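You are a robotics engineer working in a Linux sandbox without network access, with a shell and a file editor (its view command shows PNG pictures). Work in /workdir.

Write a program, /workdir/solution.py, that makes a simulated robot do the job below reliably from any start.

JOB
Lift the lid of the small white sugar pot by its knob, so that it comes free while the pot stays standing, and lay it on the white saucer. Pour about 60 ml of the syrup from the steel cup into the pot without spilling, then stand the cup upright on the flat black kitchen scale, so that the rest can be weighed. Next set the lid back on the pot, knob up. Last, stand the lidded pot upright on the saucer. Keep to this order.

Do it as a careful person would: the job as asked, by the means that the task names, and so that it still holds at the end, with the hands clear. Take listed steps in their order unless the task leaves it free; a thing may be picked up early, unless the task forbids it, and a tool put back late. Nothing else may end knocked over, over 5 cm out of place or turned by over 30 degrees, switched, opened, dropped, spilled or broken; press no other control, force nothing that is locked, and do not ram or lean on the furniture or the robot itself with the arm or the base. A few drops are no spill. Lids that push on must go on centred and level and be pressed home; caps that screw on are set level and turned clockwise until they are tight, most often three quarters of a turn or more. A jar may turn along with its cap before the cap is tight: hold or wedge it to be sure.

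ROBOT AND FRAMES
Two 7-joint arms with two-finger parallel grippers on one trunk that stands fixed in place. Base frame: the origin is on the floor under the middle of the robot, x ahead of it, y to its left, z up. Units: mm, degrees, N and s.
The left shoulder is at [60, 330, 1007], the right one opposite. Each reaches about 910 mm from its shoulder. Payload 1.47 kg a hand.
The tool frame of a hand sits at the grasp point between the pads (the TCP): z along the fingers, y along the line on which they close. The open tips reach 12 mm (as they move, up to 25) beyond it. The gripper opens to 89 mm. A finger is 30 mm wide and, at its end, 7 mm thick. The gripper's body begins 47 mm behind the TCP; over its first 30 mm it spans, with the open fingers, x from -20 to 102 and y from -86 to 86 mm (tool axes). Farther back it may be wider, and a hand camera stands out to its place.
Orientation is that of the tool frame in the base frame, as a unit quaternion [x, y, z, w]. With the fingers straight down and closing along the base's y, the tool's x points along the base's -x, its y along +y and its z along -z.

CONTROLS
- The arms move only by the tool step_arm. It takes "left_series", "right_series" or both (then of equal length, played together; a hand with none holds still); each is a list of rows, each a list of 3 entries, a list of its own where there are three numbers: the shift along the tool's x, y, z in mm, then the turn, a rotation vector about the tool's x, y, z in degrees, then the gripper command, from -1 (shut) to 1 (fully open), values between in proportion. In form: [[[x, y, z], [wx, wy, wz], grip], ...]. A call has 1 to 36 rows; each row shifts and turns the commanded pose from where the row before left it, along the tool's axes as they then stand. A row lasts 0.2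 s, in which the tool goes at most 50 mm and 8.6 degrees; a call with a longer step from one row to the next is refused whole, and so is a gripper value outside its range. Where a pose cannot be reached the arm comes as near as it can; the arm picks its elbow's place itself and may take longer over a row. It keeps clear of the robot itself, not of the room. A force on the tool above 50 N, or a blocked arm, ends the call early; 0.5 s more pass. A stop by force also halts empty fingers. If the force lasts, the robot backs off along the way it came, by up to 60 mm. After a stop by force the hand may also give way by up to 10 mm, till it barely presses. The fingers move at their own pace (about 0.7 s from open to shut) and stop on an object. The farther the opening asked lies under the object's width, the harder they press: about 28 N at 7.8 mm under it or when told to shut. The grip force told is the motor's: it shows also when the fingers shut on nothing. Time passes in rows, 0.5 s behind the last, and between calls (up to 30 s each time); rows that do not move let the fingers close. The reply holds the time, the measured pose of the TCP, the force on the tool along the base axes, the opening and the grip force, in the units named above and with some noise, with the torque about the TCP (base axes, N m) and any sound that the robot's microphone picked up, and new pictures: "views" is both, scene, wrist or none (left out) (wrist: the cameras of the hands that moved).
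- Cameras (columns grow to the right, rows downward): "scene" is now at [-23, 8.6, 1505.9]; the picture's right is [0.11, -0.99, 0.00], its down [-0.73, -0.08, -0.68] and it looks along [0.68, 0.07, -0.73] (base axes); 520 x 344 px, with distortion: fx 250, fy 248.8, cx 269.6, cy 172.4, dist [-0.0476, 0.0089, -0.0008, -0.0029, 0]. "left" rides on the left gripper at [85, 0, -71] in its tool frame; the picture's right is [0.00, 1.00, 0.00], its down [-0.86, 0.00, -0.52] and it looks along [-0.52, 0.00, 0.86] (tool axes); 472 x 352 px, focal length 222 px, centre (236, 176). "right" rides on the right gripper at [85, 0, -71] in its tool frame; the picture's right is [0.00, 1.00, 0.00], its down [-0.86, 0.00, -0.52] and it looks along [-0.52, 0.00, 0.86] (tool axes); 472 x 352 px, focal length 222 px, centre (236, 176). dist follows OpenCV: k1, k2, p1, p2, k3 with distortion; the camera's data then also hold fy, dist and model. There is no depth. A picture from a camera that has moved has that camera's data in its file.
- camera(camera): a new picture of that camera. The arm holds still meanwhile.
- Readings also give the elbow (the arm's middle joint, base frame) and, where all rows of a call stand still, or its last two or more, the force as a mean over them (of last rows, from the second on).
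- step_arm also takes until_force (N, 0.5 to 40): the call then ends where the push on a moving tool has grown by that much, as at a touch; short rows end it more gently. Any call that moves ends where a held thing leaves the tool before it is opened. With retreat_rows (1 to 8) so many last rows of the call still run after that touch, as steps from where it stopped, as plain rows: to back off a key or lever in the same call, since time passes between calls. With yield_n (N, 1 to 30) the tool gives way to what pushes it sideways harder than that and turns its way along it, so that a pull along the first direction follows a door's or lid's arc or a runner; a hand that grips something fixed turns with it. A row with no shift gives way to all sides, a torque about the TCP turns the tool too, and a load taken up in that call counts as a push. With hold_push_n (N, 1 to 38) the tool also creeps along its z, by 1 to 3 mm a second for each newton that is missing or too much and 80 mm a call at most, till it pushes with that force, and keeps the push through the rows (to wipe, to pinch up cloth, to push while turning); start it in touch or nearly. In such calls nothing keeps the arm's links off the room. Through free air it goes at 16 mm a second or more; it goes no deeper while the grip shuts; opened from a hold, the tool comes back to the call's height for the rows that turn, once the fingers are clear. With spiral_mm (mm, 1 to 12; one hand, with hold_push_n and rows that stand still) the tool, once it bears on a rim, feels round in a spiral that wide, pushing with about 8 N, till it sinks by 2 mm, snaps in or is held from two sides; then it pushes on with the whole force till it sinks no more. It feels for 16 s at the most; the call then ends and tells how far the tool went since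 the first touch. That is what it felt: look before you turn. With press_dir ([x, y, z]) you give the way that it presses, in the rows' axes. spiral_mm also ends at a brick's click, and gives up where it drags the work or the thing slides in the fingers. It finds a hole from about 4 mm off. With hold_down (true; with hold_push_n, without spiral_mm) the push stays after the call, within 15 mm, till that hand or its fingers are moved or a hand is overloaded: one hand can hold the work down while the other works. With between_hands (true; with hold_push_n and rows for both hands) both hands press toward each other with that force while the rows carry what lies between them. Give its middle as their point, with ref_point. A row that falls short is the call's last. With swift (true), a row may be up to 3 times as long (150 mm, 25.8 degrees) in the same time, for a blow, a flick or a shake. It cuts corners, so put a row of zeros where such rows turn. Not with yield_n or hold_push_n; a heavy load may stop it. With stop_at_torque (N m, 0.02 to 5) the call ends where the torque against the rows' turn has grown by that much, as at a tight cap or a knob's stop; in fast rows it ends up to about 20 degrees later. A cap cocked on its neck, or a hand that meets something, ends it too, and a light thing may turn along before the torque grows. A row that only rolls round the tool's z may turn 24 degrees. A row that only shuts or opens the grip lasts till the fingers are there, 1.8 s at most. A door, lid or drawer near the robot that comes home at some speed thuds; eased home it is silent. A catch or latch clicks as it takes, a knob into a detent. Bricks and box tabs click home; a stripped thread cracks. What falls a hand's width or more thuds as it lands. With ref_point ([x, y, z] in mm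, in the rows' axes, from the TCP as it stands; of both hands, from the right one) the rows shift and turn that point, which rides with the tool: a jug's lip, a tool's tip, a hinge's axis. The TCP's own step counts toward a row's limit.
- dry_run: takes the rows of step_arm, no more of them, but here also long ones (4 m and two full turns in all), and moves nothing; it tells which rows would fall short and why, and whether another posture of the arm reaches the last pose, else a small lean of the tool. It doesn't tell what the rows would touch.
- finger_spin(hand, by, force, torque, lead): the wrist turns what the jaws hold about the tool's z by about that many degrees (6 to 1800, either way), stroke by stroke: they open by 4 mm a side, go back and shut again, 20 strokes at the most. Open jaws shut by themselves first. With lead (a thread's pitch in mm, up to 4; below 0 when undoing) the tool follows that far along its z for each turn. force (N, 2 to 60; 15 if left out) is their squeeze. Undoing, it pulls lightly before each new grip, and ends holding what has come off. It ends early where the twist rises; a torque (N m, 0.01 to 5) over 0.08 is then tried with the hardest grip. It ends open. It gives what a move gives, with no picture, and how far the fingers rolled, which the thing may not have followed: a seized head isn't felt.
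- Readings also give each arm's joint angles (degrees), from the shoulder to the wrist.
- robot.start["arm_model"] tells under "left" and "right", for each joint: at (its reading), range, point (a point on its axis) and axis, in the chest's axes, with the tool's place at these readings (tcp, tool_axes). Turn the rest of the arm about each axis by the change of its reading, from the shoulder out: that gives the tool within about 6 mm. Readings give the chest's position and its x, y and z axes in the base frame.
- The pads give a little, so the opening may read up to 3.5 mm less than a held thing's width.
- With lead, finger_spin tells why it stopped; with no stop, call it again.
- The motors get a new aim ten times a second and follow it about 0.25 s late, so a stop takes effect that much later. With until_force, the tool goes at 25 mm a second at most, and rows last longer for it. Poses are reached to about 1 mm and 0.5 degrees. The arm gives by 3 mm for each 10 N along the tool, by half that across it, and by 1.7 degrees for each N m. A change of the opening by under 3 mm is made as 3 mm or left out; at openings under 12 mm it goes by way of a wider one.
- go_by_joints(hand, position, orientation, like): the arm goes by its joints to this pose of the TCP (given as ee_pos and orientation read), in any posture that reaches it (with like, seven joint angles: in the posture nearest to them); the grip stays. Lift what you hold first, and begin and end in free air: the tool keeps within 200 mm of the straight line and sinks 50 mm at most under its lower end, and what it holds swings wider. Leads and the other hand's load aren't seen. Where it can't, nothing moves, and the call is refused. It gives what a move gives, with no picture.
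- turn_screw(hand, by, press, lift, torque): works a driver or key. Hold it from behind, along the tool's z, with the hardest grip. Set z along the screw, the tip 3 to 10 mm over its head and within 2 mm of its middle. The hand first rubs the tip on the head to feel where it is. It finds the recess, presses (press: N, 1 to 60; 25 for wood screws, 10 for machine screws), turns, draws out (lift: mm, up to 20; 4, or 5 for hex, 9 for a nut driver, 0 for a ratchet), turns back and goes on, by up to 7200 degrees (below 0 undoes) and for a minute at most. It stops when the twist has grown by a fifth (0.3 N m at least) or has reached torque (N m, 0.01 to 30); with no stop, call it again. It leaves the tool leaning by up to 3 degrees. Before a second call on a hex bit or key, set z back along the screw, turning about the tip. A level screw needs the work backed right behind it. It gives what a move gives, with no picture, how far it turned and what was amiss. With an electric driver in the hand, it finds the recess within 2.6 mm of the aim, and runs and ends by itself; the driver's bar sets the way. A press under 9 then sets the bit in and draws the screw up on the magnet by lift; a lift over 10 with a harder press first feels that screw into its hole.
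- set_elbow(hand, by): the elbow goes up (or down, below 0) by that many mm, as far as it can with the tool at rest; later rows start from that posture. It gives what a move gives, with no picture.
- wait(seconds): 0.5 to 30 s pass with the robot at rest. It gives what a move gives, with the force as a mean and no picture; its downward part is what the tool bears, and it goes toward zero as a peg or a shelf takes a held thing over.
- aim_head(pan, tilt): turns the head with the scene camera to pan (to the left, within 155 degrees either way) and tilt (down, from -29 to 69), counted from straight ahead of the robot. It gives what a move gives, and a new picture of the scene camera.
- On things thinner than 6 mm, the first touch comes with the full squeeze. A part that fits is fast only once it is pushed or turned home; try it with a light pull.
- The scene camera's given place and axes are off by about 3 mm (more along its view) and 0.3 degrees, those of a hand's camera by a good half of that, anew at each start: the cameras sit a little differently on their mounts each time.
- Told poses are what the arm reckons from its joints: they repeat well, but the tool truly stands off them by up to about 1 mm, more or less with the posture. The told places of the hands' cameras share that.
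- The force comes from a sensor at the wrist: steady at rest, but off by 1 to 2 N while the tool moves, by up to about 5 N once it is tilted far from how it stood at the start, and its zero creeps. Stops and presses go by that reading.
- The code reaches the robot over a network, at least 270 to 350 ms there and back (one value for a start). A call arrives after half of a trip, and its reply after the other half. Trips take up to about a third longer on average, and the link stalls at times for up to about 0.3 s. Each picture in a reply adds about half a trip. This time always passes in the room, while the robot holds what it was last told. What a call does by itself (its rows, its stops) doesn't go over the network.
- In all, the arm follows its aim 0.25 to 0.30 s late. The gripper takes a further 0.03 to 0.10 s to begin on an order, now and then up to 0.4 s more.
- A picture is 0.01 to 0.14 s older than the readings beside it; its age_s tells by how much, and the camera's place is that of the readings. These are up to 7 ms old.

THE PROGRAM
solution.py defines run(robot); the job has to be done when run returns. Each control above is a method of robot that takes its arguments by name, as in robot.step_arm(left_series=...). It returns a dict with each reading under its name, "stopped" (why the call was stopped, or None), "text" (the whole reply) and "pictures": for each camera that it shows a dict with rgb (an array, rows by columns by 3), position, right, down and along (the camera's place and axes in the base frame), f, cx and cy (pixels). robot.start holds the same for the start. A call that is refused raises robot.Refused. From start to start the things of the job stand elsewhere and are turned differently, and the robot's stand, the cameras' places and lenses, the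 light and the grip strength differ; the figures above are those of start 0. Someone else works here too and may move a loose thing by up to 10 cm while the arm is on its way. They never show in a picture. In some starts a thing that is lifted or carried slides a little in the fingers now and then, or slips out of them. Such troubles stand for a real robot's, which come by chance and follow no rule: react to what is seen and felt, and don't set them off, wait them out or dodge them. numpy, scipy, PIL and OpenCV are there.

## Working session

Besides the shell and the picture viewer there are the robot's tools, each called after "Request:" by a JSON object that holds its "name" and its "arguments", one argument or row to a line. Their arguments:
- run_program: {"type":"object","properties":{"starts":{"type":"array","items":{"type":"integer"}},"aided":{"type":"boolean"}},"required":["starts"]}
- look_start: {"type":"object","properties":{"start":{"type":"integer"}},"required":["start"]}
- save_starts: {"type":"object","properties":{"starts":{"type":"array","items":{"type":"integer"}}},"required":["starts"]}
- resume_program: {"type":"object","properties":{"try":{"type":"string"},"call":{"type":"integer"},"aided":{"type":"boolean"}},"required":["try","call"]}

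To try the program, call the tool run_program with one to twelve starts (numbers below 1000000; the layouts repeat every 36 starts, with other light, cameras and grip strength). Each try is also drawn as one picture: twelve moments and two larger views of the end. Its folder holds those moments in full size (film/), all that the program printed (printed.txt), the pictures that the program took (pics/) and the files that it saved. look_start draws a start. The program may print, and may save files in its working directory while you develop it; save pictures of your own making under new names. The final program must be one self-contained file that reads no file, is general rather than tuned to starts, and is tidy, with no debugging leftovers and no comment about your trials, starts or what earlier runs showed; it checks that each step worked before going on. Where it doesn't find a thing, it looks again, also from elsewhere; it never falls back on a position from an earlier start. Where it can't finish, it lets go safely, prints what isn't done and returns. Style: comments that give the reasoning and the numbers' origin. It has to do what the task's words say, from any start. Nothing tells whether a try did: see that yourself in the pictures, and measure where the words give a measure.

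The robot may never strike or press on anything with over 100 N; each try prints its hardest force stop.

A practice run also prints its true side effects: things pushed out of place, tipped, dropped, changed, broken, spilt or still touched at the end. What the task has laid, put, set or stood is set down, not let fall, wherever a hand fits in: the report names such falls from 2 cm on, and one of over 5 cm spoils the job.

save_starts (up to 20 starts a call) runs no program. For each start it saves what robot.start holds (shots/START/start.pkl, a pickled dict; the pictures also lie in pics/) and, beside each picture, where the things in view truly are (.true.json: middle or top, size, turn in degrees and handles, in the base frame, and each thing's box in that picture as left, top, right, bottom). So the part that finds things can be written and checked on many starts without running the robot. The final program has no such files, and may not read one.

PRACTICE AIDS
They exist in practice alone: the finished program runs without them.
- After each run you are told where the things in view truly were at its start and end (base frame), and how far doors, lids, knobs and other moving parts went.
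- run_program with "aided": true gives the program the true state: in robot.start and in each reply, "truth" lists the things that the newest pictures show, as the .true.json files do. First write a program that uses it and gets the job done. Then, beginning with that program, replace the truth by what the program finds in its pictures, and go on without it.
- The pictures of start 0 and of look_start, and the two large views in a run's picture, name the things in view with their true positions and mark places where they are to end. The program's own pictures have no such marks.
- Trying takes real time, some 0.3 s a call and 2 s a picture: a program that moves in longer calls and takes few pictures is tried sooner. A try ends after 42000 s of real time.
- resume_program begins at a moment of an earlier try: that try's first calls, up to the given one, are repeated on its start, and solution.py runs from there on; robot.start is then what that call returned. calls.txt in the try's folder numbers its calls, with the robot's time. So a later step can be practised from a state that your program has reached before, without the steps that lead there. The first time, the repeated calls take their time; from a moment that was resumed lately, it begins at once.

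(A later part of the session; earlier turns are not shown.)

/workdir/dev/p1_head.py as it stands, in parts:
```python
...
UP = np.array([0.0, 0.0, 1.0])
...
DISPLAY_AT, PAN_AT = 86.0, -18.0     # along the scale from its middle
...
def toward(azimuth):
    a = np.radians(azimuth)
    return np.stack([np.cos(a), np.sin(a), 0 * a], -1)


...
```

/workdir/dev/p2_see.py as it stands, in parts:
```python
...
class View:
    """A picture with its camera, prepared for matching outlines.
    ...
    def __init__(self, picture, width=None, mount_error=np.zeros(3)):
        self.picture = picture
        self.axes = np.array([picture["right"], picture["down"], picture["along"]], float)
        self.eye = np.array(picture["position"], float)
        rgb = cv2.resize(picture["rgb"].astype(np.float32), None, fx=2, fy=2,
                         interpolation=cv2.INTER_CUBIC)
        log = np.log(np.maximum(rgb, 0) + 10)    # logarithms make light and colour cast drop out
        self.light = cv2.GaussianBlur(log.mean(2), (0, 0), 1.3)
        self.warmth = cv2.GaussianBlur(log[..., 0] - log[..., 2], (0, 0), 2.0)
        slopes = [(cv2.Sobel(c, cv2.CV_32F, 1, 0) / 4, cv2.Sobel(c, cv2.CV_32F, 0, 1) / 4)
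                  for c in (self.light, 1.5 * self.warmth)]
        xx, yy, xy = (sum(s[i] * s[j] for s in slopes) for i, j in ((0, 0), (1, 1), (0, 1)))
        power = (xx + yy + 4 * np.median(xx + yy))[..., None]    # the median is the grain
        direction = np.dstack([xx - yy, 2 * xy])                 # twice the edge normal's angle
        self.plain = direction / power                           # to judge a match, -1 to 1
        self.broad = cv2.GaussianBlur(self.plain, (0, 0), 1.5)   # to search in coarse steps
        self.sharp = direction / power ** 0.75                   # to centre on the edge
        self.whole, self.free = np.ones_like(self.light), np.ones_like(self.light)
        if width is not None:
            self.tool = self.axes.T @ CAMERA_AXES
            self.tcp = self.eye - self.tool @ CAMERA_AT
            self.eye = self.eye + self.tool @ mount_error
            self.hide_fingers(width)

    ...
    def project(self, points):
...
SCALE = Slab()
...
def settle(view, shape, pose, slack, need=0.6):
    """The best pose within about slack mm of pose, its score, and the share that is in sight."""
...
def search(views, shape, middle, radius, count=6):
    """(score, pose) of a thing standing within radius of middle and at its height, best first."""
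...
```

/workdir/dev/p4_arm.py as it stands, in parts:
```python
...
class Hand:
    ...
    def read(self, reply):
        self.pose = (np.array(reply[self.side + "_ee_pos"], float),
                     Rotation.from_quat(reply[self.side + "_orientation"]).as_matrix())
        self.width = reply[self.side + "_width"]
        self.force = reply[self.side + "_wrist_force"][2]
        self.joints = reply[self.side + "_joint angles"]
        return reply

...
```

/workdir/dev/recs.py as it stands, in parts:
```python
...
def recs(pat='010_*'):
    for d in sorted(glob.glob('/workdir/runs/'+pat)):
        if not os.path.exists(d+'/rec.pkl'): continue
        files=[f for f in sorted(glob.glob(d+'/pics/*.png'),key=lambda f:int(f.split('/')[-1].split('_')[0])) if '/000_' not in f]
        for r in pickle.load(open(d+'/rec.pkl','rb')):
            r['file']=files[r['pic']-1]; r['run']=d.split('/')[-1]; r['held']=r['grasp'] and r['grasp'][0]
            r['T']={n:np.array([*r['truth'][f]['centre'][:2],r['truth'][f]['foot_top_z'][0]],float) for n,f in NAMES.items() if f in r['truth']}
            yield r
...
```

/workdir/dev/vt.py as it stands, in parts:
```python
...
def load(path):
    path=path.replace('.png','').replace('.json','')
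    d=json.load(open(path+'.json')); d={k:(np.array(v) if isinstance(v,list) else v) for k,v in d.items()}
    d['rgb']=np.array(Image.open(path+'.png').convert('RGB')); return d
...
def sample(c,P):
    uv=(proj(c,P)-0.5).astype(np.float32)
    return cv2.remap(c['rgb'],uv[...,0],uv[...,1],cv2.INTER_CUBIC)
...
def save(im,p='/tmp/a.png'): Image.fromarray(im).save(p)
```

Request:
{"name": "run_program", "arguments": {
  "starts": [200,201,202,203,204,205,206,207,208,209,210,211]
}}

```text
start 200: the program ran to its end; ended at 243 s after 121 calls; force stops 0; side effects: none; picture: runs/025_start200/film.png
truly, at the start (base frame, mm): sugar bowl lid middle [598.0, 100.0, 976.0], turned 0.0 degrees; saucer middle [685.0, 335.0, 910.0], turned -28.0 degrees; steel grounds cup middle [737.0, -101.0, 943.0], turned -10.0 degrees; sugar bowl middle [598.0, 100.0, 932.0], turned 0.0 degrees; kitchen scale pan top [530.0, -270.0, 918.0], turned 90.0 degrees
truly, at the end (base frame, mm): sugar bowl lid middle [686.0, 335.0, 982.0], turned 23.0 degrees; saucer middle [685.0, 335.0, 910.0], turned -28.0 degrees; steel grounds cup middle [530.0, -270.0, 961.0], turned -27.0 degrees; sugar bowl middle [686.0, 336.0, 939.0], turned 23.0 degrees; kitchen scale pan top [530.0, -270.0, 918.0], turned 90.0 degrees; kitchen scale middle [548.0, -270.0, 909.0], turned 90.0 degrees
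truly, parts that move: kitchen scale tare button slides from 0 (shut) to 2 (open) mm: -0 at the start, -0 to -0 on the way, -0 at the end; top near back drawers near drawer slides from 0 (shut) to 475 (open) mm: 0 at the start, 0 to 0 on the way, 0 at the end; second near back drawers near drawer slides from 0 (shut) to 475 (open) mm: 0 at the start, 0 to 0 on the way, 0 at the end
Done, with about 64 ml poured.

start 201: the program ran to its end; ended at 242 s after 121 calls; force stops 0; side effects: none; picture: runs/025_start201/film.png
truly, at the start (base frame, mm): sugar bowl lid middle [680.0, 230.0, 976.0], turned 0.0 degrees; saucer middle [541.0, 470.0, 910.0], turned 144.0 degrees; steel grounds cup middle [804.0, 169.0, 943.0], turned -130.0 degrees; sugar bowl middle [680.0, 230.0, 932.0], turned 0.0 degrees; kitchen scale pan top [612.0, -140.0, 918.0], turned 90.0 degrees
truly, at the end (base frame, mm): sugar bowl lid middle [542.0, 470.0, 982.0], turned 28.0 degrees; saucer middle [541.0, 470.0, 910.0], turned 144.0 degrees; steel grounds cup middle [613.0, -139.0, 961.0], turned -160.0 degrees; sugar bowl middle [542.0, 470.0, 939.0], turned 26.0 degrees; kitchen scale pan top [612.0, -140.0, 918.0], turned 90.0 degrees
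truly, parts that move: kitchen scale tare button slides from 0 (shut) to 2 (open) mm: -0 at the start, -0 to -0 on the way, -0 at the end; top near back drawers near drawer slides from 0 (shut) to 475 (open) mm: 0 at the start, 0 to 0 on the way, 0 at the end; back cupboard door turns from 0 (shut) to 108 (open) degrees: 0 at the start, 0 to 0 on the way, 0 at the end; second near back drawers near drawer slides from 0 (shut) to 475 (open) mm: 0 at the start, 0 to 0 on the way, 0 at the end
Done, with about 61 ml poured.

start 202: the program ran to its end; ended at 313 s after 154 calls; force stops 0; side effects: none; picture: runs/025_start202/film.png
truly, at the start (base frame, mm): sugar bowl lid middle [580.0, 50.0, 976.0], turned 0.0 degrees; saucer middle [591.0, 323.0, 910.0], turned 86.0 degrees; steel grounds cup middle [558.0, -128.0, 943.0], turned 123.0 degrees; sugar bowl middle [580.0, 50.0, 932.0], turned 0.0 degrees; kitchen scale pan top [512.0, -320.0, 918.0], turned 90.0 degrees
truly, at the end (base frame, mm): sugar bowl lid middle [593.0, 324.0, 982.0], turned 17.0 degrees; saucer middle [591.0, 323.0, 910.0], turned 86.0 degrees; steel grounds cup middle [513.0, -319.0, 961.0], turned 111.0 degrees; sugar bowl middle [592.0, 324.0, 939.0], turned 28.0 degrees; kitchen scale pan top [512.0, -320.0, 918.0], turned 90.0 degrees; kitchen scale middle [530.0, -320.0, 909.0], turned 90.0 degrees; kitchen scale tare button middle [616.0, -265.0, 919.0], slid to -0.0 (shut 0.0, open 2.0)
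truly, parts that move: kitchen scale tare button slides from 0 (shut) to 2 (open) mm: -0 at the start, -0 to -0 on the way, -0 at the end; top near back drawers near drawer slides from 0 (shut) to 475 (open) mm: 0 at the start, 0 to 0 on the way, 0 at the end; second near back drawers near drawer slides from 0 (shut) to 475 (open) mm: 0 at the start, 0 to 0 on the way, 0 at the end
Trouble: the lid slipped out of the fingers
Done, with about 61 ml poured.

start 203: the program ran to its end; ended at 242 s after 123 calls; force stops 0; side effects: none; picture: runs/025_start203/film.png
truly, at the start (base frame, mm): sugar bowl lid middle [579.0, 150.0, 976.0], turned 0.0 degrees; saucer middle [494.0, 325.0, 910.0], turned 128.0 degrees; steel grounds cup middle [793.0, -76.0, 943.0], turned -99.0 degrees; sugar bowl middle [579.0, 150.0, 932.0], turned 0.0 degrees; kitchen scale pan top [511.0, -220.0, 918.0], turned 90.0 degrees; kitchen scale middle [529.0, -220.0, 909.0], turned 90.0 degrees; kitchen scale tare button middle [615.0, -165.0, 919.0], slid to -0.0 (shut 0.0, open 2.0)
truly, at the end (base frame, mm): sugar bowl lid middle [496.0, 325.0, 982.0], turned 17.0 degrees; saucer middle [494.0, 325.0, 910.0], turned 128.0 degrees; steel grounds cup middle [513.0, -219.0, 961.0], turned -126.0 degrees; sugar bowl middle [495.0, 325.0, 939.0], turned 19.0 degrees; kitchen scale pan top [511.0, -220.0, 918.0], turned 90.0 degrees; kitchen scale middle [529.0, -220.0, 909.0], turned 90.0 degrees
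truly, parts that move: kitchen scale tare button slides from 0 (shut) to 2 (open) mm: -0 at the start, -0 to -0 on the way, -0 at the end; top near back drawers near drawer slides from 0 (shut) to 475 (open) mm: 0 at the start, 0 to 0 on the way, 0 at the end; second near back drawers near drawer slides from 0 (shut) to 475 (open) mm: 0 at the start, 0 to 0 on the way, 0 at the end
Done, with about 59 ml poured.

start 204: the program ran to its end; ended at 268 s after 139 calls; force stops 0; side effects: none; picture: runs/025_start204/film.png
truly, at the start (base frame, mm): sugar bowl lid middle [609.0, 150.0, 976.0], turned 0.0 degrees; saucer middle [476.0, 398.0, 910.0], turned 170.0 degrees; steel grounds cup middle [577.0, 50.0, 943.0], turned 91.0 degrees; sugar bowl middle [609.0, 150.0, 932.0], turned 0.0 degrees; kitchen scale pan top [541.0, -220.0, 918.0], turned 90.0 degrees; kitchen scale middle [559.0, -220.0, 909.0], turned 90.0 degrees; kitchen scale tare button middle [645.0, -165.0, 919.0], slid to -0.0 (shut 0.0, open 2.0)
truly, at the end (base frame, mm): sugar bowl lid middle [475.0, 398.0, 982.0], turned 26.0 degrees; saucer middle [476.0, 398.0, 910.0], turned 170.0 degrees; steel grounds cup middle [542.0, -221.0, 961.0], turned 45.0 degrees; sugar bowl middle [474.0, 398.0, 939.0], turned 28.0 degrees; kitchen scale pan top [541.0, -220.0, 918.0], turned 90.0 degrees
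truly, parts that move: kitchen scale tare button slides from 0 (shut) to 2 (open) mm: -0 at the start, -0 to -0 on the way, -0 at the end; top near back drawers near drawer slides from 0 (shut) to 475 (open) mm: 0 at the start, 0 to 0 on the way, 0 at the end; second near back drawers near drawer slides from 0 (shut) to 475 (open) mm: 0 at the start, 0 to 0 on the way, 0 at the end
Done, with about 58 ml poured.

start 205: the program ran to its end; ended at 256 s after 131 calls; force stops 0; side effects: none; picture: runs/025_start205/film.png
truly, at the start (base frame, mm): sugar bowl lid middle [580.0, 150.0, 976.0], turned 0.0 degrees; saucer middle [542.0, 369.0, 910.0], turned 85.0 degrees; steel grounds cup middle [714.0, -51.0, 943.0], turned -129.0 degrees; sugar bowl middle [580.0, 150.0, 932.0], turned 0.0 degrees; kitchen scale pan top [512.0, -220.0, 918.0], turned 90.0 degrees; kitchen scale middle [530.0, -220.0, 909.0], turned 90.0 degrees; kitchen scale tare button middle [616.0, -165.0, 919.0], slid to -0.0 (shut 0.0, open 2.0)
truly, at the end (base frame, mm): sugar bowl lid middle [543.0, 369.0, 982.0], turned 21.0 degrees; saucer middle [542.0, 369.0, 910.0], turned 85.0 degrees; steel grounds cup middle [512.0, -220.0, 961.0], turned -150.0 degrees; sugar bowl middle [545.0, 370.0, 939.0], turned 22.0 degrees; kitchen scale pan top [512.0, -220.0, 918.0], turned 90.0 degrees
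truly, parts that move: kitchen scale tare button slides from 0 (shut) to 2 (open) mm: -0 at the start, -0 to -0 on the way, -0 at the end; top near back drawers near drawer slides from 0 (shut) to 475 (open) mm: 0 at the start, 0 to 0 on the way, 0 at the end; second near back drawers near drawer slides from 0 (shut) to 475 (open) mm: 0 at the start, 0 to 0 on the way, 0 at the end
Done, with about 63 ml poured.

start 206: the program ran to its end; ended at 235 s after 122 calls; force stops 0; side effects: none; picture: runs/025_start206/film.png
truly, at the start (base frame, mm): sugar bowl lid middle [730.0, 203.0, 976.0], turned 0.0 degrees; saucer middle [638.0, 393.0, 910.0], turned 147.0 degrees; steel grounds cup middle [588.0, 210.0, 943.0], turned -141.0 degrees; sugar bowl middle [730.0, 203.0, 932.0], turned 0.0 degrees; kitchen scale pan top [662.0, -167.0, 918.0], turned 90.0 degrees
truly, at the end (base frame, mm): sugar bowl lid middle [639.0, 393.0, 982.0], turned 20.0 degrees; saucer middle [638.0, 393.0, 910.0], turned 147.0 degrees; steel grounds cup middle [663.0, -167.0, 961.0], turned -168.0 degrees; sugar bowl middle [638.0, 393.0, 939.0], turned 17.0 degrees; kitchen scale pan top [662.0, -167.0, 918.0], turned 90.0 degrees
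truly, parts that move: kitchen scale tare button slides from 0 (shut) to 2 (open) mm: -0 at the start, -0 to -0 on the way, -0 at the end; top near back drawers near drawer slides from 0 (shut) to 475 (open) mm: 0 at the start, 0 to 0 on the way, 0 at the end; second near back drawers near drawer slides from 0 (shut) to 475 (open) mm: 0 at the start, 0 to 0 on the way, 0 at the end
Done, with about 61 ml poured.

start 207: the program ran to its end; ended at 242 s after 121 calls; force stops 0; side effects: none; picture: runs/025_start207/film.png
truly, at the start (base frame, mm): sugar bowl lid middle [680.0, 136.0, 976.0], turned 0.0 degrees; saucer middle [648.0, 431.0, 910.0], turned -91.0 degrees; steel grounds cup middle [562.0, -27.0, 943.0], turned 36.0 degrees; sugar bowl middle [680.0, 136.0, 932.0], turned 0.0 degrees; kitchen scale pan top [612.0, -234.0, 918.0], turned 90.0 degrees
truly, at the end (base frame, mm): sugar bowl lid middle [649.0, 431.0, 982.0], turned 24.0 degrees; saucer middle [648.0, 431.0, 910.0], turned -91.0 degrees; steel grounds cup middle [613.0, -233.0, 961.0], turned 29.0 degrees; sugar bowl middle [648.0, 431.0, 939.0], turned 27.0 degrees; kitchen scale pan top [612.0, -234.0, 918.0], turned 90.0 degrees
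truly, parts that move: kitchen scale tare button slides from 0 (shut) to 2 (open) mm: -0 at the start, -0 to -0 on the way, -0 at the end; top near back drawers near drawer slides from 0 (shut) to 475 (open) mm: 0 at the start, 0 to 0 on the way, 0 at the end; second near back drawers near drawer slides from 0 (shut) to 475 (open) mm: 0 at the start, 0 to 0 on the way, 0 at the end
Done, with about 60 ml poured.

start 208: the program ran to its end; ended at 241 s after 121 calls; force stops 0; side effects: none; picture: runs/025_start208/film.png
truly, at the start (base frame, mm): sugar bowl lid middle [602.0, 150.0, 976.0], turned 0.0 degrees; saucer middle [721.0, 334.0, 910.0], turned -170.0 degrees; steel grounds cup middle [562.0, -60.0, 943.0], turned 111.0 degrees; sugar bowl middle [602.0, 150.0, 932.0], turned 0.0 degrees; kitchen scale pan top [534.0, -220.0, 918.0], turned 90.0 degrees
truly, at the end (base frame, mm): sugar bowl lid middle [722.0, 334.0, 982.0], turned 18.0 degrees; saucer middle [721.0, 334.0, 910.0], turned -170.0 degrees; steel grounds cup middle [536.0, -222.0, 961.0], turned 130.0 degrees; sugar bowl middle [721.0, 335.0, 939.0], turned 19.0 degrees; kitchen scale pan top [534.0, -220.0, 918.0], turned 90.0 degrees
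truly, parts that move: kitchen scale tare button slides from 0 (shut) to 2 (open) mm: -0 at the start, -0 to -0 on the way, -0 at the end; top near back drawers near drawer slides from 0 (shut) to 475 (open) mm: 0 at the start, 0 to 0 on the way, 0 at the end; second near back drawers near drawer slides from 0 (shut) to 475 (open) mm: 0 at the start, 0 to 0 on the way, 0 at the end
Done, with about 57 ml poured.

start 209: the program ran to its end; ended at 289 s after 133 calls; force stops 0; side effects: none; picture: runs/025_start209/film.png
truly, at the start (base frame, mm): sugar bowl lid middle [680.0, 321.0, 976.0], turned 0.0 degrees; saucer middle [524.0, 562.0, 910.0], turned -7.0 degrees; steel grounds cup middle [472.0, 114.0, 943.0], turned 12.0 degrees; sugar bowl middle [680.0, 321.0, 932.0], turned 0.0 degrees; kitchen scale pan top [612.0, -49.0, 918.0], turned 90.0 degrees; kitchen scale middle [630.0, -49.0, 909.0], turned 90.0 degrees
truly, at the end (base frame, mm): sugar bowl lid middle [523.0, 561.0, 982.0], turned 28.0 degrees; saucer middle [524.0, 562.0, 910.0], turned -7.0 degrees; steel grounds cup middle [613.0, -49.0, 961.0], turned 6.0 degrees; sugar bowl middle [523.0, 560.0, 939.0], turned 28.0 degrees; kitchen scale pan top [612.0, -49.0, 918.0], turned 90.0 degrees
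truly, parts that move: kitchen scale tare button slides from 0 (shut) to 2 (open) mm: -0 at the start, -0 to -0 on the way, -0 at the end; top near back drawers near drawer slides from 0 (shut) to 475 (open) mm: 0 at the start, 0 to 0 on the way, 0 at the end; back cupboard door turns from 0 (shut) to 108 (open) degrees: 0 at the start, 0 to 0 on the way, 0 at the end; second near back drawers near drawer slides from 0 (shut) to 475 (open) mm: 0 at the start, 0 to 0 on the way, 0 at the end
Done, with about 60 ml poured.

start 210: the program ran to its end; ended at 239 s after 123 calls; force stops 0; side effects: none; picture: runs/025_start210/film.png
truly, at the start (base frame, mm): sugar bowl lid middle [618.0, 150.0, 976.0], turned 0.0 degrees; saucer middle [686.0, 392.0, 910.0], turned -57.0 degrees; steel grounds cup middle [777.0, 17.0, 943.0], turned 92.0 degrees; sugar bowl middle [618.0, 150.0, 932.0], turned 0.0 degrees; kitchen scale pan top [550.0, -220.0, 918.0], turned 90.0 degrees; kitchen scale middle [568.0, -220.0, 909.0], turned 90.0 degrees; kitchen scale tare button middle [654.0, -165.0, 919.0], slid to -0.0 (shut 0.0, open 2.0)
truly, at the end (base frame, mm): sugar bowl lid middle [688.0, 393.0, 982.0], turned 22.0 degrees; saucer middle [686.0, 392.0, 910.0], turned -57.0 degrees; steel grounds cup middle [549.0, -219.0, 961.0], turned 68.0 degrees; sugar bowl middle [689.0, 393.0, 939.0], turned 23.0 degrees; kitchen scale pan top [550.0, -220.0, 918.0], turned 90.0 degrees
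truly, parts that move: kitchen scale tare button slides from 0 (shut) to 2 (open) mm: -0 at the start, -0 to -0 on the way, -0 at the end; top near back drawers near drawer slides from 0 (shut) to 475 (open) mm: 0 at the start, 0 to 0 on the way, 0 at the end; second near back drawers near drawer slides from 0 (shut) to 475 (open) mm: 0 at the start, 0 to 0 on the way, 0 at the end
Done, with about 59 ml poured.

start 211: the program ran to its end; ended at 300 s after 146 calls; force stops 0; side effects: none; picture: runs/025_start211/film.png
truly, at the start (base frame, mm): sugar bowl lid middle [680.0, 233.0, 976.0], turned 0.0 degrees; saucer middle [746.0, 433.0, 910.0], turned -165.0 degrees; steel grounds cup middle [649.0, 94.0, 943.0], turned 177.0 degrees; sugar bowl middle [680.0, 233.0, 932.0], turned 0.0 degrees; kitchen scale pan top [612.0, -137.0, 918.0], turned 90.0 degrees; kitchen scale middle [630.0, -137.0, 909.0], turned 90.0 degrees
truly, at the end (base frame, mm): sugar bowl lid middle [748.0, 433.0, 982.0], turned 22.0 degrees; saucer middle [746.0, 433.0, 910.0], turned -165.0 degrees; steel grounds cup middle [612.0, -136.0, 961.0], turned 160.0 degrees; sugar bowl middle [747.0, 433.0, 939.0], turned 17.0 degrees; kitchen scale pan top [612.0, -137.0, 918.0], turned 90.0 degrees
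truly, parts that move: kitchen scale tare button slides from 0 (shut) to 2 (open) mm: -0 at the start, -0 to -0 on the way, -0 at the end; top near back drawers near drawer slides from 0 (shut) to 475 (open) mm: 0 at the start, 0 to 0 on the way, 0 at the end; second near back drawers near drawer slides from 0 (shut) to 475 (open) mm: 0 at the start, 0 to 0 on the way, 0 at the end
Done, with about 60 ml poured.
```

```bash
cd /workdir/dev; cat > disp2.py <<'E'
# display crops for clean runs
from recs import *
import sys,re
from multiprocessing import Pool
def one(d):
    files=[f for f in sorted(glob.glob(d+'/pics/*.png'),key=lambda f:int(f.split('/')[-1].split('_')[0])) if '/000_' not in f]
    p=search([View(load(f)) for f in files[:3]],SCALE,np.array([520.,130,900]),620,3)[0][1]
    best=None
    for f in files[3:]:
        if 'scene' in f: continue
        pic=load(f); v=View.__new__(View); v.picture=pic; v.axes=np.array([pic['right'],pic['down'],pic['along']]); v.eye=np.array(pic['position'])
        if np.linalg.norm(v.project(p[:3]+18*UP)-[236,170])<75 and v.eye[2]>1130: best=f
    v=View(load(best)); p=settle(v,SCALE,p,10)[0]
    c=p[:3]+18*UP; a=toward(p[3]); b=np.cross(UP,a)
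    u,w=np.meshgrid(np.arange(-45,45,.5),np.arange(-18,18,.5))
    im=sample(load(best),c+(DISPLAY_AT+w[...,None])*a+u[...,None]*b)
    im=np.clip(im*(200/np.percentile(im,90)),0,255).astype(np.uint8)
    t=re.findall(r'about (\d+)',open(d+'/printed.txt').read())
    im=np.pad(im,((16,0),(0,4),(0,0))).copy(); cv2.putText(im,f"{d.split('start')[-1]}: says {t}",(2,12),0,.45,(0,255,0)); return im
with Pool(4) as P: ims=P.map(one,sorted(glob.glob('/workdir/runs/'+sys.argv[1])))
while len(ims)%6: ims.append(0*ims[0])
save(np.vstack([np.hstack(ims[i:i+6]) for i in range(0,len(ims),6)]))
E
python3 disp2.py '025_*'
```

```text
(no output)
```

View /tmp/a.png

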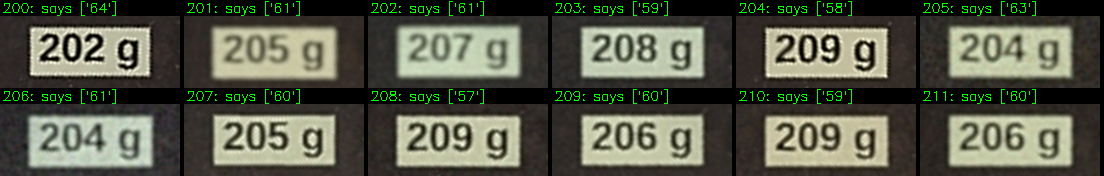

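View /workdir/runs/025_start202/film.png

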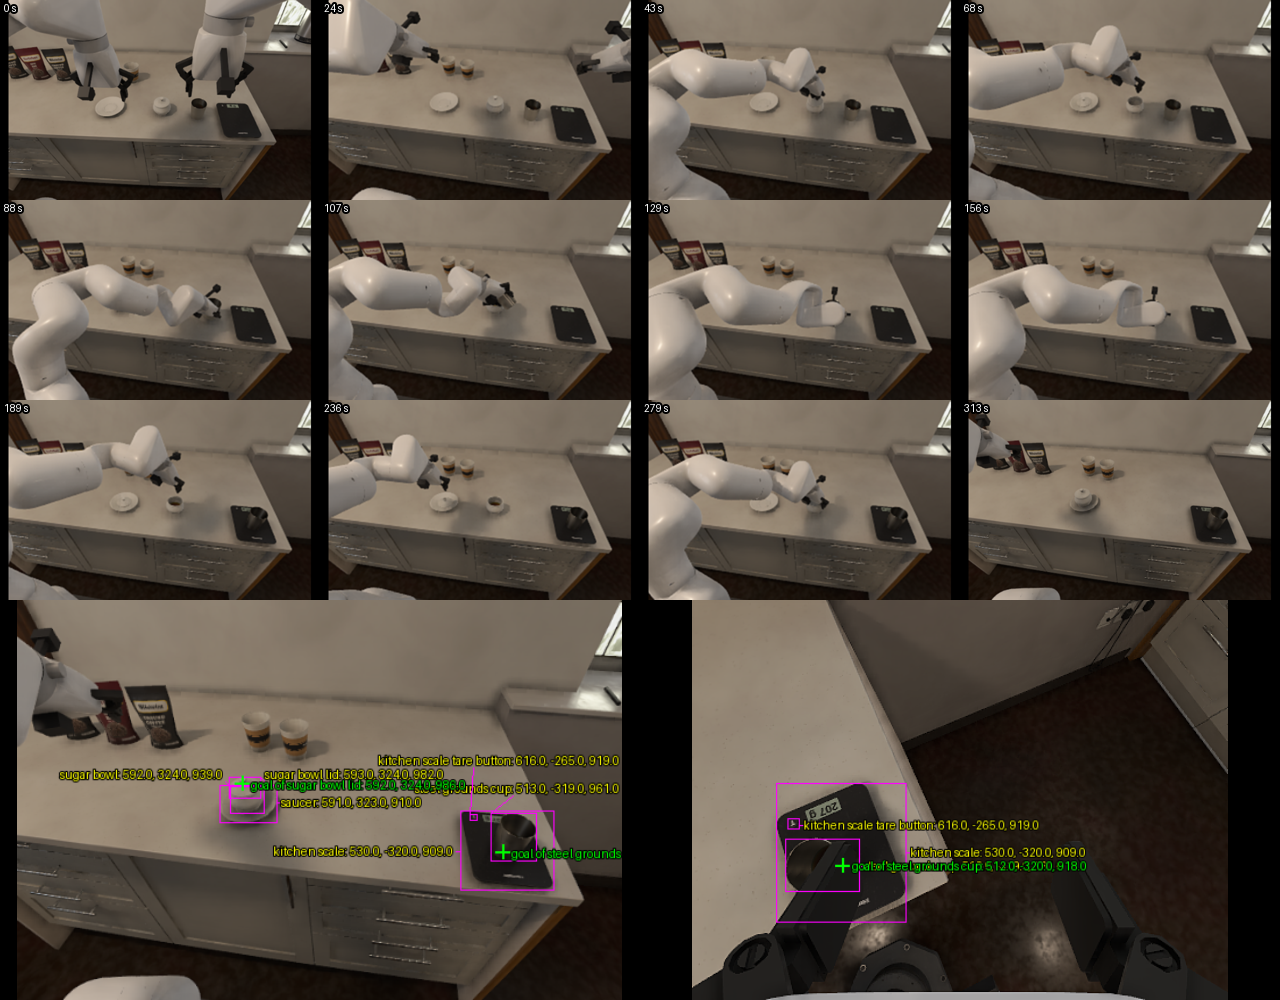

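Request:
{"name": "run_program", "arguments": {
  "starts": [212,213,214,215,216,217,218,219,220,221,222,223]
}}

```text
start 212: the program ran to its end; ended at 251 s after 125 calls; force stops 0; side effects: none; picture: runs/026_start212/film.png
truly, at the start (base frame, mm): sugar bowl lid middle [753.0, 100.0, 976.0], turned 0.0 degrees; saucer middle [731.0, 321.0, 910.0], turned 44.0 degrees; steel grounds cup middle [520.0, -100.0, 943.0], turned 111.0 degrees; sugar bowl middle [753.0, 100.0, 932.0], turned 0.0 degrees; kitchen scale pan top [685.0, -270.0, 918.0], turned 90.0 degrees
truly, at the end (base frame, mm): sugar bowl lid middle [733.0, 320.0, 982.0], turned 18.0 degrees; saucer middle [731.0, 321.0, 910.0], turned 44.0 degrees; steel grounds cup middle [686.0, -270.0, 961.0], turned 111.0 degrees; sugar bowl middle [732.0, 320.0, 939.0], turned 18.0 degrees; kitchen scale pan top [685.0, -270.0, 918.0], turned 90.0 degrees
truly, parts that move: kitchen scale tare button slides from 0 (shut) to 2 (open) mm: -0 at the start, -0 to -0 on the way, -0 at the end; top near back drawers near drawer slides from 0 (shut) to 475 (open) mm: 0 at the start, 0 to 0 on the way, 0 at the end; second near back drawers near drawer slides from 0 (shut) to 475 (open) mm: 0 at the start, 0 to 0 on the way, 0 at the end
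Done, with about 59 ml poured.

start 213: the program ran to its end; ended at 296 s after 151 calls; force stops 0; side effects: none; picture: runs/026_start213/film.png
truly, at the start (base frame, mm): sugar bowl lid middle [562.0, 100.0, 976.0], turned 0.0 degrees; saucer middle [627.0, 291.0, 910.0], turned 40.0 degrees; steel grounds cup middle [755.0, -136.0, 943.0], turned 180.0 degrees; sugar bowl middle [562.0, 100.0, 932.0], turned 0.0 degrees; kitchen scale pan top [494.0, -270.0, 918.0], turned 90.0 degrees
truly, at the end (base frame, mm): sugar bowl lid middle [629.0, 291.0, 982.0], turned 22.0 degrees; saucer middle [627.0, 291.0, 910.0], turned 40.0 degrees; steel grounds cup middle [495.0, -271.0, 961.0], turned 152.0 degrees; sugar bowl middle [630.0, 291.0, 939.0], turned 25.0 degrees; kitchen scale pan top [494.0, -270.0, 918.0], turned 90.0 degrees; kitchen scale middle [512.0, -270.0, 909.0], turned 90.0 degrees
truly, parts that move: kitchen scale tare button slides from 0 (shut) to 2 (open) mm: -0 at the start, -0 to -0 on the way, -0 at the end; top near back drawers near drawer slides from 0 (shut) to 475 (open) mm: 0 at the start, 0 to 0 on the way, 0 at the end; second near back drawers near drawer slides from 0 (shut) to 475 (open) mm: 0 at the start, 0 to 0 on the way, 0 at the end
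Trouble: the pot slipped out of the fingers
Done, with about 60 ml poured.

start 214: the program ran to its end; ended at 315 s after 151 calls; force stops 0; side effects: none; picture: runs/026_start214/film.png
truly, at the start (base frame, mm): sugar bowl lid middle [320.0, 461.0, 976.0], turned 45.0 degrees; saucer middle [137.0, 595.0, 910.0], turned 140.0 degrees; steel grounds cup middle [632.0, 465.0, 943.0], turned 128.0 degrees; sugar bowl middle [320.0, 461.0, 932.0], turned 45.0 degrees; kitchen scale pan top [533.0, 151.0, 918.0], turned 135.0 degrees; kitchen scale middle [546.0, 164.0, 909.0], turned 135.0 degrees
truly, at the end (base frame, mm): sugar bowl lid middle [138.0, 598.0, 982.0], turned 92.0 degrees; saucer middle [137.0, 595.0, 910.0], turned 140.0 degrees; steel grounds cup middle [532.0, 151.0, 961.0], turned 94.0 degrees; sugar bowl middle [138.0, 598.0, 939.0], turned 92.0 degrees; kitchen scale pan top [533.0, 151.0, 918.0], turned 135.0 degrees; paper cup middle [369.0, 793.0, 956.0], turned 45.0 degrees
truly, parts that move: kitchen scale tare button slides from 0 (shut) to 2 (open) mm: -0 at the start, -0 to -0 on the way, -0 at the end; top near back drawers near drawer slides from 0 (shut) to 475 (open) mm: 0 at the start, 0 to 0 on the way, 0 at the end; second near back drawers near drawer slides from 0 (shut) to 475 (open) mm: 0 at the start, 0 to 0 on the way, 0 at the end
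Done, with about 58 ml poured.

start 215: the program ran to its end; ended at 265 s after 129 calls; force stops 0; side effects: none; picture: runs/026_start215/film.png
truly, at the start (base frame, mm): sugar bowl lid middle [680.0, 157.0, 976.0], turned 0.0 degrees; saucer middle [627.0, 421.0, 910.0], turned -20.0 degrees; steel grounds cup middle [562.0, 75.0, 943.0], turned 50.0 degrees; sugar bowl middle [680.0, 157.0, 932.0], turned 0.0 degrees; kitchen scale pan top [612.0, -213.0, 918.0], turned 90.0 degrees; kitchen scale middle [630.0, -213.0, 909.0], turned 90.0 degrees
truly, at the end (base frame, mm): sugar bowl lid middle [628.0, 422.0, 982.0], turned 24.0 degrees; saucer middle [627.0, 421.0, 910.0], turned -20.0 degrees; steel grounds cup middle [613.0, -215.0, 961.0], turned 31.0 degrees; sugar bowl middle [629.0, 422.0, 939.0], turned 25.0 degrees; kitchen scale pan top [612.0, -213.0, 918.0], turned 90.0 degrees
truly, parts that move: kitchen scale tare button slides from 0 (shut) to 2 (open) mm: -0 at the start, -0 to -0 on the way, -0 at the end; top near back drawers near drawer slides from 0 (shut) to 475 (open) mm: 0 at the start, 0 to 0 on the way, 0 at the end; second near back drawers near drawer slides from 0 (shut) to 475 (open) mm: 0 at the start, 0 to 0 on the way, 0 at the end
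Done, with about 59 ml poured.

start 216: the program ran to its end; ended at 264 s after 132 calls; force stops 0; side effects: none; picture: runs/026_start216/film.png
truly, at the start (base frame, mm): sugar bowl lid middle [580.0, 100.0, 976.0], turned 0.0 degrees; saucer middle [536.0, 367.0, 910.0], turned 99.0 degrees; steel grounds cup middle [531.0, -120.0, 943.0], turned -66.0 degrees; sugar bowl middle [580.0, 100.0, 932.0], turned 0.0 degrees; kitchen scale pan top [512.0, -270.0, 918.0], turned 90.0 degrees; kitchen scale middle [530.0, -270.0, 909.0], turned 90.0 degrees; kitchen scale tare button middle [616.0, -215.0, 919.0], slid to -0.0 (shut 0.0, open 2.0)
truly, at the end (base frame, mm): sugar bowl lid middle [536.0, 368.0, 982.0], turned 25.0 degrees; saucer middle [536.0, 367.0, 910.0], turned 99.0 degrees; steel grounds cup middle [512.0, -270.0, 961.0], turned -48.0 degrees; sugar bowl middle [536.0, 369.0, 939.0], turned 28.0 degrees; kitchen scale pan top [512.0, -270.0, 918.0], turned 90.0 degrees; kitchen scale middle [530.0, -270.0, 909.0], turned 90.0 degrees
truly, parts that move: kitchen scale tare button slides from 0 (shut) to 2 (open) mm: -0 at the start, -0 to -0 on the way, -0 at the end; top near back drawers near drawer slides from 0 (shut) to 475 (open) mm: 0 at the start, 0 to 0 on the way, 0 at the end; second near back drawers near drawer slides from 0 (shut) to 475 (open) mm: 0 at the start, 0 to 0 on the way, 0 at the end
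Done, with about 59 ml poured.

start 217: the program ran to its end; ended at 289 s after 145 calls; force stops 0; side effects: none; picture: runs/026_start217/film.png
truly, at the start (base frame, mm): sugar bowl lid middle [680.0, 190.0, 976.0], turned 0.0 degrees; saucer middle [775.0, 383.0, 910.0], turned -154.0 degrees; steel grounds cup middle [574.0, 137.0, 943.0], turned -92.0 degrees; sugar bowl middle [680.0, 190.0, 932.0], turned 0.0 degrees; kitchen scale pan top [612.0, -180.0, 918.0], turned 90.0 degrees
truly, at the end (base frame, mm): sugar bowl lid middle [774.0, 384.0, 982.0], turned 19.0 degrees; saucer middle [775.0, 383.0, 910.0], turned -155.0 degrees; steel grounds cup middle [610.0, -179.0, 961.0], turned -119.0 degrees; sugar bowl middle [775.0, 383.0, 939.0], turned 16.0 degrees; kitchen scale pan top [612.0, -180.0, 918.0], turned 90.0 degrees
truly, parts that move: kitchen scale tare button slides from 0 (shut) to 2 (open) mm: -0 at the start, -0 to -0 on the way, -0 at the end; top near back drawers near drawer slides from 0 (shut) to 475 (open) mm: 0 at the start, 0 to 0 on the way, 0 at the end; second near back drawers near drawer slides from 0 (shut) to 475 (open) mm: 0 at the start, 0 to 0 on the way, 0 at the end
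Done, with about 60 ml poured.

start 218: the program ran to its end; ended at 249 s after 123 calls; force stops 0; side effects: none; picture: runs/026_start218/film.png
truly, at the start (base frame, mm): sugar bowl lid middle [680.0, 250.0, 976.0], turned 0.0 degrees; saucer middle [628.0, 417.0, 910.0], turned 43.0 degrees; steel grounds cup middle [476.0, 187.0, 943.0], turned 145.0 degrees; sugar bowl middle [680.0, 250.0, 932.0], turned 0.0 degrees; kitchen scale pan top [612.0, -120.0, 918.0], turned 90.0 degrees; kitchen scale middle [630.0, -120.0, 909.0], turned 90.0 degrees; kitchen scale tare button middle [716.0, -65.0, 919.0], slid to -0.0 (shut 0.0, open 2.0)
truly, at the end (base frame, mm): sugar bowl lid middle [631.0, 417.0, 982.0], turned 17.0 degrees; saucer middle [628.0, 417.0, 910.0], turned 43.0 degrees; steel grounds cup middle [611.0, -120.0, 961.0], turned 124.0 degrees; sugar bowl middle [632.0, 417.0, 939.0], turned 16.0 degrees; kitchen scale pan top [612.0, -120.0, 918.0], turned 90.0 degrees
truly, parts that move: kitchen scale tare button slides from 0 (shut) to 2 (open) mm: -0 at the start, -0 to -0 on the way, -0 at the end; top near back drawers near drawer slides from 0 (shut) to 475 (open) mm: 0 at the start, 0 to 0 on the way, 0 at the end; second near back drawers near drawer slides from 0 (shut) to 475 (open) mm: 0 at the start, 0 to 0 on the way, 0 at the end
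Done, with about 56 ml poured.

start 219: the program ran to its end; ended at 240 s after 123 calls; force stops 0; side effects: none; picture: runs/026_start219/film.png
truly, at the start (base frame, mm): sugar bowl lid middle [581.0, 100.0, 976.0], turned 0.0 degrees; saucer middle [565.0, 386.0, 910.0], turned 4.0 degrees; steel grounds cup middle [481.0, -86.0, 943.0], turned -27.0 degrees; sugar bowl middle [581.0, 100.0, 932.0], turned 0.0 degrees; kitchen scale pan top [513.0, -270.0, 918.0], turned 90.0 degrees; kitchen scale middle [531.0, -270.0, 909.0], turned 90.0 degrees; kitchen scale tare button middle [617.0, -215.0, 919.0], slid to -0.0 (shut 0.0, open 2.0)
truly, at the end (base frame, mm): sugar bowl lid middle [567.0, 386.0, 982.0], turned 29.0 degrees; saucer middle [565.0, 386.0, 910.0], turned 4.0 degrees; steel grounds cup middle [514.0, -270.0, 961.0], turned -34.0 degrees; sugar bowl middle [566.0, 386.0, 939.0], turned 30.0 degrees; kitchen scale pan top [513.0, -270.0, 918.0], turned 90.0 degrees; kitchen scale middle [531.0, -270.0, 909.0], turned 90.0 degrees
truly, parts that move: kitchen scale tare button slides from 0 (shut) to 2 (open) mm: -0 at the start, -0 to -0 on the way, -0 at the end; top near back drawers near drawer slides from 0 (shut) to 475 (open) mm: 0 at the start, 0 to 0 on the way, 0 at the end; second near back drawers near drawer slides from 0 (shut) to 475 (open) mm: 0 at the start, 0 to 0 on the way, 0 at the end
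Done, with about 58 ml poured.

start 220: the program ran to its end; ended at 235 s after 120 calls; force stops 0; side effects: none; picture: runs/026_start220/film.png
truly, at the start (base frame, mm): sugar bowl lid middle [680.0, 303.0, 976.0], turned 0.0 degrees; saucer middle [520.0, 378.0, 910.0], turned 8.0 degrees; steel grounds cup middle [629.0, 135.0, 943.0], turned 73.0 degrees; sugar bowl middle [680.0, 303.0, 932.0], turned 0.0 degrees; kitchen scale pan top [612.0, -67.0, 918.0], turned 90.0 degrees; kitchen scale middle [630.0, -67.0, 909.0], turned 90.0 degrees
truly, at the end (base frame, mm): sugar bowl lid middle [521.0, 378.0, 982.0], turned 8.0 degrees; saucer middle [520.0, 378.0, 910.0], turned 8.0 degrees; steel grounds cup middle [613.0, -66.0, 961.0], turned 56.0 degrees; sugar bowl middle [521.0, 380.0, 939.0], turned 9.0 degrees; kitchen scale pan top [612.0, -67.0, 918.0], turned 90.0 degrees
truly, parts that move: kitchen scale tare button slides from 0 (shut) to 2 (open) mm: -0 at the start, -0 to -0 on the way, -0 at the end; top near back drawers near drawer slides from 0 (shut) to 475 (open) mm: 0 at the start, 0 to 0 on the way, 0 at the end; second near back drawers near drawer slides from 0 (shut) to 475 (open) mm: 0 at the start, 0 to 0 on the way, 0 at the end
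Done, with about 60 ml poured.

start 221: the program ran to its end; ended at 273 s after 130 calls; force stops 0; side effects: none; picture: runs/026_start221/film.png
truly, at the start (base frame, mm): sugar bowl lid middle [565.0, 50.0, 976.0], turned 0.0 degrees; saucer middle [487.0, 335.0, 910.0], turned 157.0 degrees; steel grounds cup middle [460.0, -130.0, 943.0], turned -43.0 degrees; sugar bowl middle [565.0, 50.0, 932.0], turned 0.0 degrees; kitchen scale pan top [497.0, -320.0, 918.0], turned 90.0 degrees
truly, at the end (base frame, mm): sugar bowl lid middle [488.0, 335.0, 982.0], turned 30.0 degrees; saucer middle [487.0, 335.0, 910.0], turned 157.0 degrees; steel grounds cup middle [498.0, -321.0, 961.0], turned -51.0 degrees; sugar bowl middle [487.0, 335.0, 939.0], turned 30.0 degrees; kitchen scale pan top [497.0, -320.0, 918.0], turned 90.0 degrees; kitchen scale middle [515.0, -320.0, 909.0], turned 90.0 degrees; kitchen scale tare button middle [601.0, -265.0, 919.0], slid to -0.0 (shut 0.0, open 2.0)
truly, parts that move: kitchen scale tare button slides from 0 (shut) to 2 (open) mm: -0 at the start, -0 to -0 on the way, -0 at the end; top near back drawers near drawer slides from 0 (shut) to 475 (open) mm: 0 at the start, 0 to 0 on the way, 0 at the end; second near back drawers near drawer slides from 0 (shut) to 475 (open) mm: 0 at the start, 0 to 0 on the way, 0 at the end
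Done, with about 59 ml poured.

start 222: the program ran to its end; ended at 234 s after 122 calls; force stops 0; side effects: none; picture: runs/026_start222/film.png
truly, at the start (base frame, mm): sugar bowl lid middle [581.0, 100.0, 976.0], turned 0.0 degrees; saucer middle [680.0, 280.0, 910.0], turned -33.0 degrees; steel grounds cup middle [752.0, -100.0, 943.0], turned 115.0 degrees; sugar bowl middle [581.0, 100.0, 932.0], turned 0.0 degrees; kitchen scale pan top [513.0, -270.0, 918.0], turned 90.0 degrees
truly, at the end (base frame, mm): sugar bowl lid middle [681.0, 279.0, 982.0], turned 18.0 degrees; saucer middle [680.0, 280.0, 910.0], turned -33.0 degrees; steel grounds cup middle [512.0, -270.0, 961.0], turned 94.0 degrees; sugar bowl middle [681.0, 279.0, 939.0], turned 19.0 degrees; kitchen scale pan top [513.0, -270.0, 918.0], turned 90.0 degrees; kitchen scale middle [531.0, -270.0, 909.0], turned 90.0 degrees
truly, parts that move: kitchen scale tare button slides from 0 (shut) to 2 (open) mm: -0 at the start, -0 to -0 on the way, -0 at the end; top near back drawers near drawer slides from 0 (shut) to 475 (open) mm: 0 at the start, 0 to 0 on the way, 0 at the end; second near back drawers near drawer slides from 0 (shut) to 475 (open) mm: 0 at the start, 0 to 0 on the way, 0 at the end
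Done, with about 61 ml poured.

start 223: the program ran to its end; ended at 245 s after 121 calls; force stops 0; side effects: none; picture: runs/026_start223/film.png
truly, at the start (base frame, mm): sugar bowl lid middle [555.0, 150.0, 976.0], turned 0.0 degrees; saucer middle [610.0, 362.0, 910.0], turned 102.0 degrees; steel grounds cup middle [693.0, 92.0, 943.0], turned 27.0 degrees; sugar bowl middle [555.0, 150.0, 932.0], turned 0.0 degrees; kitchen scale pan top [487.0, -220.0, 918.0], turned 90.0 degrees; kitchen scale middle [505.0, -220.0, 909.0], turned 90.0 degrees; kitchen scale tare button middle [591.0, -165.0, 919.0], slid to -0.0 (shut 0.0, open 2.0)
truly, at the end (base frame, mm): sugar bowl lid middle [610.0, 362.0, 982.0], turned 20.0 degrees; saucer middle [610.0, 362.0, 910.0], turned 102.0 degrees; steel grounds cup middle [488.0, -220.0, 961.0], turned -4.0 degrees; sugar bowl middle [609.0, 363.0, 939.0], turned 22.0 degrees; kitchen scale pan top [487.0, -220.0, 918.0], turned 90.0 degrees; kitchen scale middle [505.0, -220.0, 909.0], turned 90.0 degrees
truly, parts that move: kitchen scale tare button slides from 0 (shut) to 2 (open) mm: -0 at the start, -0 to -0 on the way, -0 at the end; top near back drawers near drawer slides from 0 (shut) to 475 (open) mm: 0 at the start, 0 to 0 on the way, 0 at the end; second near back drawers near drawer slides from 0 (shut) to 475 (open) mm: 0 at the start, 0 to 0 on the way, 0 at the end
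Done, with about 55 ml poured.
```

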